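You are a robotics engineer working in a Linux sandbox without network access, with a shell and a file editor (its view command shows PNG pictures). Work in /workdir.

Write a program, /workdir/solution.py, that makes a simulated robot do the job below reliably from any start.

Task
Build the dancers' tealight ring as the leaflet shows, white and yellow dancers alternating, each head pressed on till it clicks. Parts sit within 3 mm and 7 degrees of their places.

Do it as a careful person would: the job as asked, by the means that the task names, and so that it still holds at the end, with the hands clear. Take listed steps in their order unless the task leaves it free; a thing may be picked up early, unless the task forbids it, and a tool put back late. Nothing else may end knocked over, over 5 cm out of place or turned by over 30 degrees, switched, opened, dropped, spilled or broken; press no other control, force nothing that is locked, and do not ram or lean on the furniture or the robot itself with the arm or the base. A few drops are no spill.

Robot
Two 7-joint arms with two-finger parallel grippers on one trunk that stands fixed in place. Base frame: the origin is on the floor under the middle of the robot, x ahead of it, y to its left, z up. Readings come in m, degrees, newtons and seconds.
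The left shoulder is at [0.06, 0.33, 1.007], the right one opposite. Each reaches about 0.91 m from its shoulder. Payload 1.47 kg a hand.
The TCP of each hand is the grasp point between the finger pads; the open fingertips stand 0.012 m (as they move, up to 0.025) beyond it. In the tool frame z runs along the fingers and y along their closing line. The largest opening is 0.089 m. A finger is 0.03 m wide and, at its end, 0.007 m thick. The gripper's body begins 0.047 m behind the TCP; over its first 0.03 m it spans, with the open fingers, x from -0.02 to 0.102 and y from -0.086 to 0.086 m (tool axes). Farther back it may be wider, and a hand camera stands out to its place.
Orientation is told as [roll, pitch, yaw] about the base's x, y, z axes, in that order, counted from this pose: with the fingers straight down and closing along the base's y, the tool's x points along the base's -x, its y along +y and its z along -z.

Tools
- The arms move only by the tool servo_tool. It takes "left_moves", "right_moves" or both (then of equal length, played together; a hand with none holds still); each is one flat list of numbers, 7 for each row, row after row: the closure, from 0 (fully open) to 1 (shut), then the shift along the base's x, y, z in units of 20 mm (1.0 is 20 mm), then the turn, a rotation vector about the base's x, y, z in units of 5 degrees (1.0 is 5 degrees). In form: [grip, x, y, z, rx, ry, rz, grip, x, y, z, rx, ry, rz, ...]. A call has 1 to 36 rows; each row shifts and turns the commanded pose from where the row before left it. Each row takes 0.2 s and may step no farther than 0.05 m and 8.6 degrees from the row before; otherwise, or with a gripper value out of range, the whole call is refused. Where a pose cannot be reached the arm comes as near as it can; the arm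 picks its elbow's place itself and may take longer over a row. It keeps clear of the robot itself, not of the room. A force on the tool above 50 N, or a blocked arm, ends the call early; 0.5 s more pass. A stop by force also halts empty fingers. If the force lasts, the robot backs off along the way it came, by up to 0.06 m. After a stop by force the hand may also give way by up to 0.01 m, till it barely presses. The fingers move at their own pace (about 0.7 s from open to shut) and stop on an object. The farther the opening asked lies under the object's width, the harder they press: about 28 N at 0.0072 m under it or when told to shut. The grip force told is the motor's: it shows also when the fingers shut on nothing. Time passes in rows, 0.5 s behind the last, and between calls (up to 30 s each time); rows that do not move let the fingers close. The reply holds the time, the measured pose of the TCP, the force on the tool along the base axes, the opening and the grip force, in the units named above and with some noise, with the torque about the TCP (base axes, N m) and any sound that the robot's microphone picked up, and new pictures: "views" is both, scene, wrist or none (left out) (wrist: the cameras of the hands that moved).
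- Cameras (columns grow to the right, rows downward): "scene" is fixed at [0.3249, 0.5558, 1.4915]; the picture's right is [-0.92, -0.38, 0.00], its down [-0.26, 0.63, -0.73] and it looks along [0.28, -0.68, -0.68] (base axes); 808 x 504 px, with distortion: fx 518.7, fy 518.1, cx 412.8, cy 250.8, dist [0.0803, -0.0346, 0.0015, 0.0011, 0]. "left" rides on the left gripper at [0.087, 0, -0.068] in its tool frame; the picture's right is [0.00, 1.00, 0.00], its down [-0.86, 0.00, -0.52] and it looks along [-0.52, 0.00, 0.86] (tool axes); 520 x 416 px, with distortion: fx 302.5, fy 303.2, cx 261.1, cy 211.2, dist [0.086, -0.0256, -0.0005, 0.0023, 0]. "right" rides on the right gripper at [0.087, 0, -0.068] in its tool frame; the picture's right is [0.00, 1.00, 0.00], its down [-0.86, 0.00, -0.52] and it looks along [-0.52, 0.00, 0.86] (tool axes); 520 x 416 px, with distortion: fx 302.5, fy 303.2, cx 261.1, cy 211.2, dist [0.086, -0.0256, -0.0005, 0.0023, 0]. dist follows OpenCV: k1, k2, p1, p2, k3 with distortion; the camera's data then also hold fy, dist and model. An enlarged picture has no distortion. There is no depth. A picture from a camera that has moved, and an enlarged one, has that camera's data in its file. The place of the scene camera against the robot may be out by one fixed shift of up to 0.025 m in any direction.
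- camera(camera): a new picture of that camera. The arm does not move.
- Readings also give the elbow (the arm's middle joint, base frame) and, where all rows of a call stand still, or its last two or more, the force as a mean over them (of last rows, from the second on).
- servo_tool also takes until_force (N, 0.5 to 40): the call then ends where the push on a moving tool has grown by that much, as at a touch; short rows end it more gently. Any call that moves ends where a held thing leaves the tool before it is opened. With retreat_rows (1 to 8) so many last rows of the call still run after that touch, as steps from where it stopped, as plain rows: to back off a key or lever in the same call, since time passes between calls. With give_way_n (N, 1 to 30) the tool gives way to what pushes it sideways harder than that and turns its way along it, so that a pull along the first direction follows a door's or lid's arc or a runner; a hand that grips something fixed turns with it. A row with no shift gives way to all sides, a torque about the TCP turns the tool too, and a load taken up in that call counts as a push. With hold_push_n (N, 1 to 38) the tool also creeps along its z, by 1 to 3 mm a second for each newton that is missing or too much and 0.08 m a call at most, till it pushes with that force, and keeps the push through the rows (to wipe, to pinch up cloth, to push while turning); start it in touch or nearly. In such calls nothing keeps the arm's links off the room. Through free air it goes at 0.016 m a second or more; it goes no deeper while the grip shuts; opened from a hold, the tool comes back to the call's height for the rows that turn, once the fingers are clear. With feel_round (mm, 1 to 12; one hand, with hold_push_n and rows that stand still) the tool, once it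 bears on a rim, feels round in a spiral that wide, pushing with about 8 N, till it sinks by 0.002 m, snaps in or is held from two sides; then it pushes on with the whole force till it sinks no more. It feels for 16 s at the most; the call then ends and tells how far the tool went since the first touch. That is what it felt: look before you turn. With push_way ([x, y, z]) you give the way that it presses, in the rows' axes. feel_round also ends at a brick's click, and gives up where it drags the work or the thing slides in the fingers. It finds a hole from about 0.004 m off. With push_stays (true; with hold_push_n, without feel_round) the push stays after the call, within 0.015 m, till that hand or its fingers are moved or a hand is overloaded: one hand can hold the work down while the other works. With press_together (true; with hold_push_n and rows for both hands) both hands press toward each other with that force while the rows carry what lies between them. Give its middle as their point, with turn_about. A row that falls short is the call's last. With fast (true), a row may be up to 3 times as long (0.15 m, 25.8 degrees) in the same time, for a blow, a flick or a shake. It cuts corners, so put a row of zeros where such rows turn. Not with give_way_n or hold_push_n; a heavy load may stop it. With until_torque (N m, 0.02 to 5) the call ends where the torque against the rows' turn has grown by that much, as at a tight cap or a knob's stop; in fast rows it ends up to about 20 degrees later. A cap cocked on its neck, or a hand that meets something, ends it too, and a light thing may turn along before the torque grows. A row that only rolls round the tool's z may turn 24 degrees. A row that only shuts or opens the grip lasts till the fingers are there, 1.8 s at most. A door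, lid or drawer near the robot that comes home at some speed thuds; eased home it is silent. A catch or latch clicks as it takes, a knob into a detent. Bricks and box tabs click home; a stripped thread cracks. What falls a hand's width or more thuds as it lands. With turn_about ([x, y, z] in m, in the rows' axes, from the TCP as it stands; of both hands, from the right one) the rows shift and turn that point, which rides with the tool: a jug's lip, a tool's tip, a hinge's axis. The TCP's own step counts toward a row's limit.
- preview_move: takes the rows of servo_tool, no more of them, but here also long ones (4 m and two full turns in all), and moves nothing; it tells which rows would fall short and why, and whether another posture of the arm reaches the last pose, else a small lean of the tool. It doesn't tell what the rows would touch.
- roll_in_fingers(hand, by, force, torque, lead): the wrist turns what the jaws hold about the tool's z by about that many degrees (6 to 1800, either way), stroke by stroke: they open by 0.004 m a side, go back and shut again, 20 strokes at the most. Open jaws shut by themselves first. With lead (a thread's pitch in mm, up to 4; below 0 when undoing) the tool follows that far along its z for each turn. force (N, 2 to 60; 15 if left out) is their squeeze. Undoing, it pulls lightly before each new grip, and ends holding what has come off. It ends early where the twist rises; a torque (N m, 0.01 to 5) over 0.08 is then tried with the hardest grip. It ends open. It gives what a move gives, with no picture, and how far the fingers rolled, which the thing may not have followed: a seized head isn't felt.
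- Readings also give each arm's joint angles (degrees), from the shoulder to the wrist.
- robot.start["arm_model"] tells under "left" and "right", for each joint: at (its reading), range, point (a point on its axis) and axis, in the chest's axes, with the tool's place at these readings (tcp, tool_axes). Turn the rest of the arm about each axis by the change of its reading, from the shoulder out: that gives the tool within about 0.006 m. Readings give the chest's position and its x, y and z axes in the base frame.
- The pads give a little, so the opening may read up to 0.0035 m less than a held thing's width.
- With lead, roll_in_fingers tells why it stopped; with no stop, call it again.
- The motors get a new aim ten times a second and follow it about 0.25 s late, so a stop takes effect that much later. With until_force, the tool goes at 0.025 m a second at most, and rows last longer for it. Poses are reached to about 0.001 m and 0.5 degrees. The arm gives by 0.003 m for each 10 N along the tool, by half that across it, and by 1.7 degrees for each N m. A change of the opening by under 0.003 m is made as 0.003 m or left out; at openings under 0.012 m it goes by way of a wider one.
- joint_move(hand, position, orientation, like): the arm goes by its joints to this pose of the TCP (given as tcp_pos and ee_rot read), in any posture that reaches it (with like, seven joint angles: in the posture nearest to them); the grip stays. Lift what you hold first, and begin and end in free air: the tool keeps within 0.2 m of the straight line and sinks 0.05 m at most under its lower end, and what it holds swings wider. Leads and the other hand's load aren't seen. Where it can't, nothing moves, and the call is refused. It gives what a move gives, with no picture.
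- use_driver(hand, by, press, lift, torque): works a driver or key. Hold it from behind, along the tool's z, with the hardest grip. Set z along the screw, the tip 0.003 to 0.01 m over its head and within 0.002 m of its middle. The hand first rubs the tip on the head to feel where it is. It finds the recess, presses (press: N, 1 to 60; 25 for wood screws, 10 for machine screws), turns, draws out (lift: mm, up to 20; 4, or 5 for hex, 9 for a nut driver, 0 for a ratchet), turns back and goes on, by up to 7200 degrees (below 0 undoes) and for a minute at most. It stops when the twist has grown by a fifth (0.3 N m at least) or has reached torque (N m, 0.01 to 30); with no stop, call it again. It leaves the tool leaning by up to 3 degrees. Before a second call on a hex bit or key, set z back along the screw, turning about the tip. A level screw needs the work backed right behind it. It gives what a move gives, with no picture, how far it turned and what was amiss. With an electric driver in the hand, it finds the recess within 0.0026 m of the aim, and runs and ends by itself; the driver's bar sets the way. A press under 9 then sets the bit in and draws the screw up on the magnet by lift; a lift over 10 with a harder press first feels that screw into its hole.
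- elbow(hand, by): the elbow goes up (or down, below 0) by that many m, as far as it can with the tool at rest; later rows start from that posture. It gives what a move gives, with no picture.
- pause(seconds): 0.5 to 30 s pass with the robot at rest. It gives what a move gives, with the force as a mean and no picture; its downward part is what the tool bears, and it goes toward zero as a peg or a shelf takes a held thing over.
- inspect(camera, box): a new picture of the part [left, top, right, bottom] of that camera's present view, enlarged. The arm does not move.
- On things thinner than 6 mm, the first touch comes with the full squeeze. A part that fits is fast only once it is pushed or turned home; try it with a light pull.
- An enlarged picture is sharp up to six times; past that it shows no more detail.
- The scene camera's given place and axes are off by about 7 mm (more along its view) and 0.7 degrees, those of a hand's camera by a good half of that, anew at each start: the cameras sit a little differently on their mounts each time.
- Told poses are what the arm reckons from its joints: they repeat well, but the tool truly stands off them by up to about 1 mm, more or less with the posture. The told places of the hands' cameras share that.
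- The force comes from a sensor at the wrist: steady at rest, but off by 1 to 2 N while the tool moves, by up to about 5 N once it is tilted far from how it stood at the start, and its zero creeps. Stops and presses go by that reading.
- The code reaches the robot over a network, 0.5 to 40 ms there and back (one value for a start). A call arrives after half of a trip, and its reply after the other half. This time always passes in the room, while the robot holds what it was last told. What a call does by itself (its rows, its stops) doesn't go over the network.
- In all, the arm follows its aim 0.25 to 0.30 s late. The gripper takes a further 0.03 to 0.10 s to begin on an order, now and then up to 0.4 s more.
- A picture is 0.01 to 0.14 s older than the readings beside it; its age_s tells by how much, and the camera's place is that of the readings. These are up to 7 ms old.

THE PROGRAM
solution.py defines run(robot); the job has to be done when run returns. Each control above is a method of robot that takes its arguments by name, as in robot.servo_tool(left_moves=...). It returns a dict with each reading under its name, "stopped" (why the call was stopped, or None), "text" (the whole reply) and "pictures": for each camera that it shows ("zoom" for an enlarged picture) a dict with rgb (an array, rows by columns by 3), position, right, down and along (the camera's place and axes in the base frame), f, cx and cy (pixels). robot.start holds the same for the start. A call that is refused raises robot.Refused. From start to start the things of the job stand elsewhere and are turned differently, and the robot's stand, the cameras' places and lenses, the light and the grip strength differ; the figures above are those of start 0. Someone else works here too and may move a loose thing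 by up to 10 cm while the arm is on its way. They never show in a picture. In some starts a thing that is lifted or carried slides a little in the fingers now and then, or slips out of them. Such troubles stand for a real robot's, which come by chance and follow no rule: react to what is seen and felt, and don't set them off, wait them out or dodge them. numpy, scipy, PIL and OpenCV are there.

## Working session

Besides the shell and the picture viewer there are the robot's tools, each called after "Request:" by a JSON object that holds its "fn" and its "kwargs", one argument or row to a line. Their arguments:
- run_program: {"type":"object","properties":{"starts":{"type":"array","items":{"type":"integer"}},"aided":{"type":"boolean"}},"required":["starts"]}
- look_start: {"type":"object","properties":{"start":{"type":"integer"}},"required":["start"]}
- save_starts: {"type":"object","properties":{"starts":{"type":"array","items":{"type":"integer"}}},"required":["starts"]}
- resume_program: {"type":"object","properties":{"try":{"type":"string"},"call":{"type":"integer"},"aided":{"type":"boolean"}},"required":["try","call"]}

Start 0 reads:
clock: 0.0
left_tcp_pos: [0.3805, 0.0925, 1.0596]
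left_ee_rot: [0.0, 0.0, 0.1]
left_wrist_force: [0.0, 0.0, 0.0]
left_torque: [0.0, 0.0, 0.0]
left_gripper_width: 0.0888
left_grasp_force: 0.1
left_joint angles: [38.2, -15.6, -1.4, 117.8, -0.4, 77.7, -143.0]
left_elbow: [0.0389, 0.3479, 1.3031]
right_tcp_pos: [0.4053, -0.224, 1.0365]
right_ee_rot: [0.0, -0.1, -0.2]
right_wrist_force: [0.0, 0.0, 0.0]
right_torque: [0.0, 0.0, 0.0]
right_gripper_width: 0.0888
right_grasp_force: 0.0
right_joint angles: [77.7, -37.0, -46.3, 126.6, -26.1, 81.8, -137.9]
right_elbow: [0.066, -0.4821, 1.2631]
chest position: [-0.0, 0.0002, 1.0071]
chest axes: [[1.0, 0.0004, 0.0], [-0.0004, 1.0, 0.0], [0.0, 0.0, 1.0]]
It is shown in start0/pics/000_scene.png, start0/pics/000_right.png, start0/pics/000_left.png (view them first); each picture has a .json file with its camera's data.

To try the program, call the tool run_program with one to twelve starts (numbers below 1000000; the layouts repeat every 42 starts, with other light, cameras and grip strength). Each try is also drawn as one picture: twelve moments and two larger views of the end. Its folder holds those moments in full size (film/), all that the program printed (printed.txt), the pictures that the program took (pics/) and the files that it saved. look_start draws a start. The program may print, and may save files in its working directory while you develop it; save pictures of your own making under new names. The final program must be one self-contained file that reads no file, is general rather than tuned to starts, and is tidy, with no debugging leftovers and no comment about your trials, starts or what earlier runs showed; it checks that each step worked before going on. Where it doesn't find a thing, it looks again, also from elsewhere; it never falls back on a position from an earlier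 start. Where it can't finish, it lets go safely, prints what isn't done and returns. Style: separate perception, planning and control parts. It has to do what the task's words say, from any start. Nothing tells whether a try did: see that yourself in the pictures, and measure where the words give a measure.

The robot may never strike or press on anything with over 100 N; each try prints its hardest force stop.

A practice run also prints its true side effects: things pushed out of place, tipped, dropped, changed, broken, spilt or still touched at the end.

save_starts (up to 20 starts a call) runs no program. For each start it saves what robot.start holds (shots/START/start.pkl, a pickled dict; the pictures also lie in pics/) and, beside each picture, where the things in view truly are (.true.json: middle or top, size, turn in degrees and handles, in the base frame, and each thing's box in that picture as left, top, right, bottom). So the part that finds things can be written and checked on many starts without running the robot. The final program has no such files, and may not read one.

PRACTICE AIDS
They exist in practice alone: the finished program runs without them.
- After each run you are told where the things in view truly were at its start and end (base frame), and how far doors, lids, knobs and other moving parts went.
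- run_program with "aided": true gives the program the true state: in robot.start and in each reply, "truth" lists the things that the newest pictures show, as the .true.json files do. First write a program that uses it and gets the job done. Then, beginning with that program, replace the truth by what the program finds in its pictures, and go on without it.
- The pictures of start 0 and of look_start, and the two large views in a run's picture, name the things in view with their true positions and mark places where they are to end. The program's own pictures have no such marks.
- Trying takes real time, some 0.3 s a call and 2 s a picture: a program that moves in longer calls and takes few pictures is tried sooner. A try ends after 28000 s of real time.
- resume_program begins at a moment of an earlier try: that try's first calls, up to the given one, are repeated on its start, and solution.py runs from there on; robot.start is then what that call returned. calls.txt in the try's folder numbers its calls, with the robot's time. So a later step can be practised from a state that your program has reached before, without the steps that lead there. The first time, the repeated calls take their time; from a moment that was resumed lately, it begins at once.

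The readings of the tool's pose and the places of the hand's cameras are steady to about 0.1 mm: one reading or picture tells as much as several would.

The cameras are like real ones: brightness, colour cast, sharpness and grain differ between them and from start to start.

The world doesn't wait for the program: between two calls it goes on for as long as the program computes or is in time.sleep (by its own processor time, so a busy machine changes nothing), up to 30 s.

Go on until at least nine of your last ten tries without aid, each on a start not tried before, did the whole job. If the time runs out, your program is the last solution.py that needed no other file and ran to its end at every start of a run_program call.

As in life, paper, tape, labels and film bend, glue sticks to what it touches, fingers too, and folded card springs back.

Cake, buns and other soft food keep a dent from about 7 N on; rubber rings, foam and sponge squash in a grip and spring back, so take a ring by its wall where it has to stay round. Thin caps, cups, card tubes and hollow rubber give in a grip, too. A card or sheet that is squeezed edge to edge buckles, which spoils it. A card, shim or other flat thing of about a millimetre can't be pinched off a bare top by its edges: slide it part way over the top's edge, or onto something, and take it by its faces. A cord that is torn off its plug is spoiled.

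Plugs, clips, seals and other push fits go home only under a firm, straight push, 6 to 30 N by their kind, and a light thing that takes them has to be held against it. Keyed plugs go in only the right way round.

```bash
cd /workdir; ls -laR . | head -60; nproc; python3 -c "import cv2, scipy, numpy; print(cv2.__version__, scipy.__version__, numpy.__version__)"; cat start0/pics/*.json
```

```text
.:
total 16
drwxr-xr-x  4 agent agent 4096 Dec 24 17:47 .
drwxr-xr-x 22 root  root  4096 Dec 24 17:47 ..
drwxr-xr-x  2 agent agent 4096 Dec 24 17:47 pics
drwxr-xr-x  3 agent agent 4096 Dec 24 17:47 start0

./pics:
total 8
drwxr-xr-x 2 agent agent 4096 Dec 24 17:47 .
drwxr-xr-x 4 agent agent 4096 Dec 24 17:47 ..

./start0:
total 12
drwxr-xr-x 3 agent agent 4096 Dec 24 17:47 .
drwxr-xr-x 4 agent agent 4096 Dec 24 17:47 ..
drwxr-xr-x 2 agent agent 4096 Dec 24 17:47 pics

./start0/pics:
total 1068
drwxr-xr-x 2 agent agent   4096 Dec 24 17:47 .
drwxr-xr-x 3 agent agent   4096 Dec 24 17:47 ..
-rw-r--r-- 1 agent agent    274 Jan  1  1970 000_left.json
-rw-r--r-- 1 agent agent 270938 Jan  1  1970 000_left.png
-rw-r--r-- 1 agent agent    276 Jan  1  1970 000_right.json
-rw-r--r-- 1 agent agent 303377 Jan  1  1970 000_right.png
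-rw-r--r-- 1 agent agent    276 Jan  1  1970 000_scene.json
-rw-r--r-- 1 agent agent 489136 Jan  1  1970 000_scene.png
2
4.12.0 1.16.1 2.3.5
{"position": [0.2939, 0.0926, 1.1271], "right": [-0.0021, 1.0, -0.0007], "down": [0.8557, 0.0021, 0.5175], "along": [0.5175, 0.0004, -0.8557], "f": 302.5, "cx": 261.1, "cy": 211.2, "fy": 303.2, "dist": [0.086, -0.0256, -0.0005, 0.0023, 0], "model": "radial", "age_s": 0.056}{"position": [0.3191, -0.2233, 1.1033], "right": [0.0031, 1.0, -0.0007], "down": [0.8552, -0.0023, 0.5182], "along": [0.5182, -0.0022, -0.8552], "f": 302.5, "cx": 261.1, "cy": 211.2, "fy": 303.2, "dist": [0.086, -0.0256, -0.0005, 0.0023, 0], "model": "radial", "age_s": 0.038}{"position": [0.3249, 0.5558, 1.4915], "right": [-0.9234, -0.3838, 0.0], "down": [-0.2617, 0.6296, -0.7315], "along": [0.2807, -0.6755, -0.6818], "f": 518.7, "cx": 412.8, "cy": 250.8, "fy": 518.1, "dist": [0.0803, -0.0346, 0.0015, 0.0011, 0], "model": "radial", "age_s": 0.07}
```

View /workdir/start0/pics/000_scene.png

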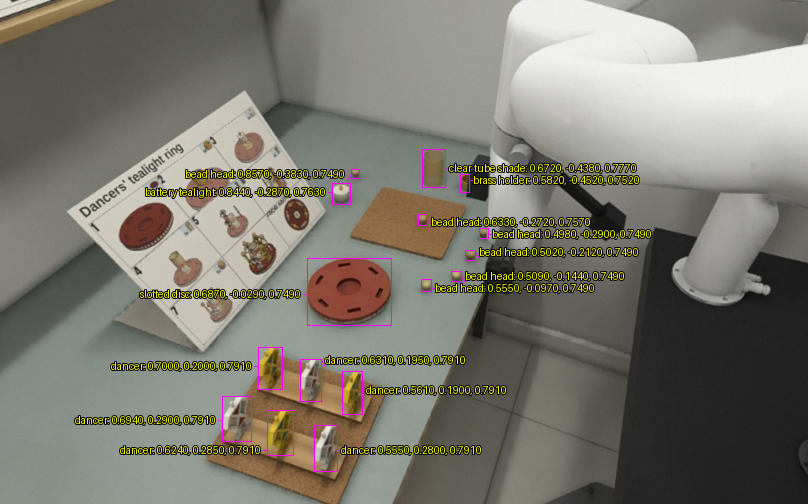

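View /workdir/start0/pics/000_right.png

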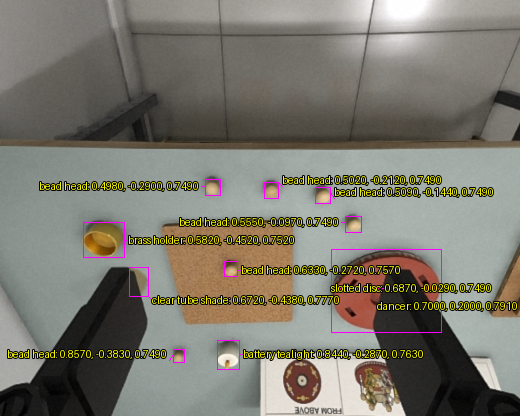

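View /workdir/start0/pics/000_left.png

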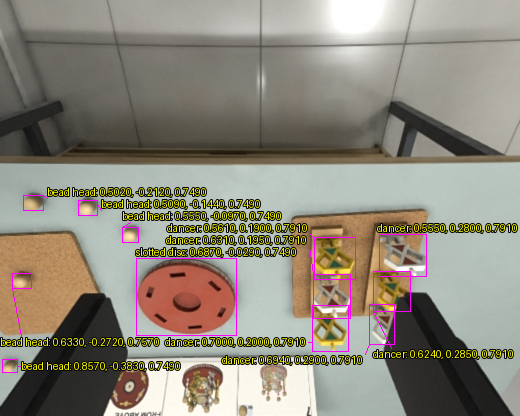

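```bash
cd /workdir; cat > solution.py <<'E'
from PIL import Image
def run(robot):
    print({k:v for k,v in robot.start.items() if k not in('pictures',)})
    for i,b in enumerate([[60,80,340,360],[70,150,200,280],[140,120,270,250],[200,85,330,215],[130,220,260,350],[180,180,310,310],[220,150,340,290],[200,330,390,490],[290,240,410,340],[400,130,500,300],[310,160,380,220]]):
        r=robot.inspect(camera='scene',box=b)
        print(r['text'])
E
```

```text
(no output)
```

Request:
{"fn": "run_program", "kwargs": {
  "starts": [0],
  "aided": true
}}

```text
start 0: the program ran to its end; ended at 0 s after 11 calls; force stops 0; side effects: none; picture: runs/001_start0/film.png
truly, at the start (base frame, m): slotted disc middle [0.687, -0.029, 0.749], turned -83.0 degrees; dancer middle [0.555, 0.28, 0.791], turned -86.0 degrees; dancer middle [0.624, 0.285, 0.791], turned -86.0 degrees; dancer middle [0.694, 0.29, 0.791], turned -86.0 degrees; dancer middle [0.7, 0.2, 0.791], turned -86.0 degrees; dancer middle [0.631, 0.195, 0.791], turned -86.0 degrees; dancer middle [0.561, 0.19, 0.791], turned -86.0 degrees; brass holder middle [0.582, -0.452, 0.752], turned 9.0 degrees; battery tealight middle [0.844, -0.287, 0.763], turned -162.0 degrees; clear tube shade middle [0.672, -0.438, 0.777], turned 91.0 degrees; bead head middle [0.502, -0.212, 0.749], turned 164.0 degrees; bead head middle [0.555, -0.097, 0.749], turned 107.0 degrees; bead head middle [0.509, -0.144, 0.749], turned 168.0 degrees; bead head middle [0.857, -0.383, 0.749], turned -52.0 degrees; bead head middle [0.633, -0.272, 0.757], turned -87.0 degrees; bead head middle [0.498, -0.29, 0.749], turned 33.0 degrees
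truly, at the end (base frame, m): slotted disc middle [0.687, -0.029, 0.749], turned -83.0 degrees; dancer middle [0.555, 0.28, 0.791], turned -86.0 degrees; dancer middle [0.624, 0.285, 0.791], turned -86.0 degrees; dancer middle [0.694, 0.29, 0.791], turned -86.0 degrees; dancer middle [0.7, 0.2, 0.791], turned -86.0 degrees; dancer middle [0.631, 0.195, 0.791], turned -86.0 degrees; dancer middle [0.561, 0.19, 0.791], turned -86.0 degrees; brass holder middle [0.582, -0.452, 0.752], turned 9.0 degrees; battery tealight middle [0.844, -0.287, 0.763], turned -162.0 degrees; clear tube shade middle [0.672, -0.438, 0.777], turned 91.0 degrees; bead head middle [0.502, -0.212, 0.749], turned 164.0 degrees; bead head middle [0.555, -0.097, 0.749], turned 107.0 degrees; bead head middle [0.509, -0.144, 0.749], turned 168.0 degrees; bead head middle [0.857, -0.383, 0.749], turned -52.0 degrees; bead head middle [0.633, -0.272, 0.757], turned -87.0 degrees; bead head middle [0.498, -0.29, 0.749], turned 33.0 degrees
aw': 168.0, 'tilt': 0, 'foot_top_z': [0.74, 0.759]}, {'name': 'bead head', 'centre': [0.857, -0.383, 0.749], 'size': [0.019, 0.019, 0.019], 'yaw': -52.0, 'tilt': 0, 'foot_top_z': [0.74, 0.759]}, {'name': 'bead head', 'centre': [0.633, -0.272, 0.757], 'size': [0.019, 0.019, 0.019], 'yaw': -87.0, 'tilt': 0, 'foot_top_z': [0.748, 0.767]}, {'name': 'bead head', 'centre': [0.498, -0.29, 0.749], 'size': [0.019, 0.019, 0.019], 'yaw': 33.0, 'tilt': 0, 'foot_top_z': [0.74, 0.759]}], 'arm_model': {'left': {'at': [38.21, -15.56, -1.43, 117.83, -0.4, 77.73, -143.05], 'range': [[-175.0, 175.0], [-116.0, 118.0], [-175.0, 175.0], [-3.0, 181.0], [-175.0, 175.0], [-95.0, 178.0], [-175.0, 175.0]], 'point': [[0.06, 0.33, 0.0], [0.06, 0.33, 0.0], [-0.0018, 0.3786, 0.2823], [0.0388, 0.3484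, 0.2963], [0.3198, 0.1379, 0.2993], [0.3198, 0.1379, 0.2993], [0.3806, 0.0922, 0.2023]], 'axis': [[0.0, 0.0, -1.0], [0.6185, 0.7858, 0.0], [0.2109, -0.166, -0.9633], [0.5995, 0.8004, -0.0067], [-0.7813, 0.5869, 0.2125], [0.6007, 0.7995, 0.0002], [-0.0002, -0.0001, 1.0]], 'slides': [False, False, False, False, False, False, False], 'tcp': [0.3806, 0.0923, 0.0525], 'tool_axes': [[-1.0, -0.0006, -0.0002], [-0.0006, 1.0, 0.0001], [0.0002, 0.0001, -1.0]]}, 'right': {'at': [77.72, -37.03, -46.28, 126.57, -26.12, 81.84, -137.91], 'range': [[-175.0, 175.0], [-116.0, 118.0], [-175.0, 175.0], [-3.0, 181.0], [-175.0, 175.0], [-95.0, 178.0], [-175.0, 175.0]], 'point': [[0.06, -0.33, 0.0], [0.06, -0.33, 0.0], [0.0225, -0.5024, 0.2339], [0.0657, -0.4822, 0.2558], [0.3484, -0.2749, 0.2763], [0.3484, -0.2749, 0.2763], [0.4051, -0.2242, 0.1793]], 'axis': [[0.0, 0.0, 1.0], [-0.9771, 0.2127, 0.0], [-0.1281, -0.5885, 0.7983], [-0.5526, 0.7108, 0.4352], [0.7377, 0.6601, -0.1414], [-0.6669, 0.7451, -0.0007], [0.0009, -0.0001, -1.0]], 'slides': [False, False, False, False, False, False, False], 'tcp': [0.4053, -0.2243, 0.0295], 'tool_axes': [[-1.0, 0.0046, -0.0009], [0.0046, 1.0, -0.0001], [0.0009, -0.0001, -1.0]]}}}
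1.82 times; it has an f, cx and cy of its own
3.94 times; it has an f, cx and cy of its own
3.93 times; it has an f, cx and cy of its own
3.92 times; it has an f, cx and cy of its own
3.93 times; it has an f, cx and cy of its own
3.91 times; it has an f, cx and cy of its own
3.62 times; it has an f, cx and cy of its own
3.22 times; it has an f, cx and cy of its own
5.07 times; it has an f, cx and cy of its own
2.98 times; it has an f, cx and cy of its own
8.44 times; it has an f, cx and cy of its own
```

Request:
{"fn": "save_starts", "kwargs": {
  "starts": [0,1,2,3,4,5,6,7,8,9,10,11,12,13,14,15,16,17,18,19]
}}

```text
shots/0: start.pkl, pics/000_scene.true.json, pics/000_right.true.json, pics/000_left.true.json
shots/1: start.pkl, pics/000_scene.true.json, pics/000_right.true.json, pics/000_left.true.json
shots/2: start.pkl, pics/000_scene.true.json, pics/000_right.true.json, pics/000_left.true.json
shots/3: start.pkl, pics/000_scene.true.json, pics/000_right.true.json, pics/000_left.true.json
shots/4: start.pkl, pics/000_scene.true.json, pics/000_right.true.json, pics/000_left.true.json
shots/5: start.pkl, pics/000_scene.true.json, pics/000_right.true.json, pics/000_left.true.json
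shots/6: start.pkl, pics/000_scene.true.json, pics/000_right.true.json, pics/000_left.true.json
shots/7: start.pkl, pics/000_scene.true.json, pics/000_right.true.json, pics/000_left.true.json
shots/8: start.pkl, pics/000_scene.true.json, pics/000_right.true.json, pics/000_left.true.json
shots/9: start.pkl, pics/000_scene.true.json, pics/000_right.true.json, pics/000_left.true.json
shots/10: start.pkl, pics/000_scene.true.json, pics/000_right.true.json, pics/000_left.true.json
shots/11: start.pkl, pics/000_scene.true.json, pics/000_right.true.json, pics/000_left.true.json
shots/12: start.pkl, pics/000_scene.true.json, pics/000_right.true.json, pics/000_left.true.json
shots/13: start.pkl, pics/000_scene.true.json, pics/000_right.true.json, pics/000_left.true.json
shots/14: start.pkl, pics/000_scene.true.json, pics/000_right.true.json, pics/000_left.true.json
shots/15: start.pkl, pics/000_scene.true.json, pics/000_right.true.json, pics/000_left.true.json
shots/16: start.pkl, pics/000_scene.true.json, pics/000_right.true.json, pics/000_left.true.json
shots/17: start.pkl, pics/000_scene.true.json, pics/000_right.true.json, pics/000_left.true.json
shots/18: start.pkl, pics/000_scene.true.json, pics/000_right.true.json, pics/000_left.true.json
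shots/19: start.pkl, pics/000_scene.true.json, pics/000_right.true.json, pics/000_left.true.json
```

```bash
cd /workdir; ls -R runs/001_start0 | head -60; cat shots/0/pics/000_scene.true.json; echo; cat runs/001_start0/calls.txt; head -c 1500 runs/001_start0/printed.txt
```

```text
runs/001_start0:
calls.txt
film
film.png
pics
printed.txt
solution.py

runs/001_start0/film:
00_0s.png
01_0s.png
02_0s.png
03_0s.png
04_0s.png
05_0s.png
06_0s.png
07_0s.png
08_0s.png
09_0s.png
10_0s.png
11_0s.png

runs/001_start0/pics:
000_left.json
000_left.png
000_right.json
000_right.png
000_scene.json
000_scene.png
001_zoom.json
001_zoom.png
002_zoom.json
002_zoom.png
003_zoom.json
003_zoom.png
004_zoom.json
004_zoom.png
005_zoom.json
005_zoom.png
006_zoom.json
006_zoom.png
007_zoom.json
007_zoom.png
008_zoom.json
008_zoom.png
009_zoom.json
009_zoom.png
010_zoom.json
010_zoom.png
011_zoom.json
011_zoom.png
{"time_s": 0.0, "things": [{"name": "slotted disc", "centre": [0.687, -0.029, 0.749], "size": [0.16, 0.16, 0.018], "yaw": -83.0, "tilt": 0, "foot_top_z": [0.74, 0.758], "box": [307, 258, 391, 325]}, {"name": "dancer", "centre": [0.555, 0.28, 0.791], "size": [0.052, 0.008, 0.087], "yaw": -86.0, "tilt": 0, "foot_top_z": [0.748, 0.835], "box": [314, 425, 337, 471]}, {"name": "dancer", "centre": [0.624, 0.285, 0.791], "size": [0.052, 0.008, 0.087], "yaw": -86.0, "tilt": 0, "foot_top_z": [0.748, 0.835], "box": [267, 410, 293, 455]}, {"name": "dancer", "centre": [0.694, 0.29, 0.791], "size": [0.052, 0.008, 0.087], "yaw": -86.0, "tilt": 0, "foot_top_z": [0.748, 0.835], "box": [222, 396, 251, 441]}, {"name": "dancer", "centre": [0.7, 0.2, 0.791], "size": [0.052, 0.008, 0.087], "yaw": -86.0, "tilt": 0, "foot_top_z": [0.748, 0.835], "box": [258, 347, 282, 389]}, {"name": "dancer", "centre": [0.631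, 0.195, 0.791], "size": [0.052, 0.008, 0.087], "yaw": -86.0, "tilt": 0, "foot_top_z": [0.748, 0.835], "box": [300, 359, 321, 401]}, {"name": "dancer", "centre": [0.561, 0.19, 0.791], "size": [0.052, 0.008, 0.087], "yaw": -86.0, "tilt": 0, "foot_top_z": [0.748, 0.835], "box": [342, 371, 362, 414]}, {"name": "brass holder", "centre": [0.582, -0.452, 0.752], "size": [0.046, 0.046, 0.024], "yaw": 9.0, "tilt": 0, "foot_top_z": [0.74, 0.764], "box": [460, 174, 469, 192]}, {"name": "battery tealight", "centre": [0.844, -0.287, 0.763], "size": [0.038, 0.038, 0.045], "yaw": -162.0, "tilt": 0, "foot_top_z": [0.74, 0.785], "box": [332, 183, 350, 204]}, {"name": "clear tube shade", "centre": [0.672, -0.438, 0.777], "size": [0.053, 0.053, 0.075], "yaw": 91.0, "tilt": 0, "foot_top_z": [0.74, 0.815], "box": [422, 149, 445, 187]}, {"name": "bead head", "centre": [0.502, -0.212, 0.749], "size": [0.019, 0.019, 0.019], "yaw": 164.0, "tilt": 0, "foot_top_z": [0.74, 0.759], "box": [465, 250, 475, 260]}, {"name": "bead head", "centre": [0.555, -0.097, 0.749], "size": [0.019, 0.019, 0.019], "yaw": 107.0, "tilt": 0, "foot_top_z": [0.74, 0.759], "box": [421, 279, 431, 291]}, {"name": "bead head", "centre": [0.509, -0.144, 0.749], "size": [0.019, 0.019, 0.019], "yaw": 168.0, "tilt": 0, "foot_top_z": [0.74, 0.759], "box": [451, 271, 461, 281]}, {"name": "bead head", "centre": [0.857, -0.383, 0.749], "size": [0.019, 0.019, 0.019], "yaw": -52.0, "tilt": 0, "foot_top_z": [0.74, 0.759], "box": [351, 169, 359, 178]}, {"name": "bead head", "centre": [0.633, -0.272, 0.757], "size": [0.019, 0.019, 0.019], "yaw": -87.0, "tilt": 0, "foot_top_z": [0.748, 0.767], "box": [418, 214, 427, 225]}, {"name": "bead head", "centre": [0.498, -0.29, 0.749], "size": [0.019, 0.019, 0.019], "yaw": 33.0, "tilt": 0, "foot_top_z":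 [0.74, 0.759], "box": [479, 228, 488, 238]}]}
1 0.1 s inspect
2 0.1 s inspect
3 0.1 s inspect
4 0.1 s inspect
5 0.2 s inspect
6 0.2 s inspect
7 0.2 s inspect
8 0.3 s inspect
9 0.3 s inspect
10 0.3 s inspect
11 0.4 s inspect
{'stopped': None, 'text': 'clock: 0.0\nleft_tcp_pos: [0.3805, 0.0925, 1.0596]\nleft_ee_rot: [0.0, 0.0, 0.1]\nleft_wrist_force: [0.0, 0.0, 0.0]\nleft_torque: [0.0, 0.0, 0.0]\nleft_gripper_width: 0.0888\nleft_grasp_force: 0.1\nleft_joint angles: [38.2, -15.6, -1.4, 117.8, -0.4, 77.7, -143.0]\nleft_elbow: [0.0389, 0.3479, 1.3031]\nright_tcp_pos: [0.4053, -0.224, 1.0365]\nright_ee_rot: [0.0, -0.1, -0.2]\nright_wrist_force: [0.0, 0.0, 0.0]\nright_torque: [0.0, 0.0, 0.0]\nright_gripper_width: 0.0888\nright_grasp_force: 0.0\nright_joint angles: [77.7, -37.0, -46.3, 126.6, -26.1, 81.8, -137.9]\nright_elbow: [0.066, -0.4821, 1.2631]\nchest position: [-0.0, 0.0002, 1.0071]\nchest axes: [[1.0, 0.0004, 0.0], [-0.0004, 1.0, 0.0], [0.0, 0.0, 1.0]]', 'clock': 0.0, 'left_tcp_pos': [0.3805, 0.0925, 1.0596], 'left_ee_rot': [0.0, 0.0, 0.1], 'left_wrist_force': [0.0, 0.0, 0.0], 'left_torque': [0.0, 0.0, 0.0], 'left_gripper_width': 0.0888, 'left_grasp_force': 0.1, 'left_joint angles': [38.2, -15.6, -1.4, 117.8, -0.4, 77.7, -143.0], 'left_elbow': [0.0389, 0.3479, 1.3031], 'right_tcp_pos': [0.4053, -0.224, 1.0365], 'right_ee_rot': [0.0, -0.1, -0.2], 'right_wrist_force': [0.0, 0.0, 0.0], 'right_torque': [0.0, 0.0, 0.0], 'right_gripper_width': 0.0888, 'right_grasp_force': 0.0, 'right_joint angles': [77.7, -37.0, -46.3, 126.6, -26.1, 81.8, -137.9], 'right_elbow': [0.066, -0.4821, 1.2631], 'chest position': [-0.0, 0.0002, 1.0071], 'chest axes': [[1.0, 0.0004, 0.0], [-0.0004, 1.0, 0.0], [0.0, 0.0, 1.0]]
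```

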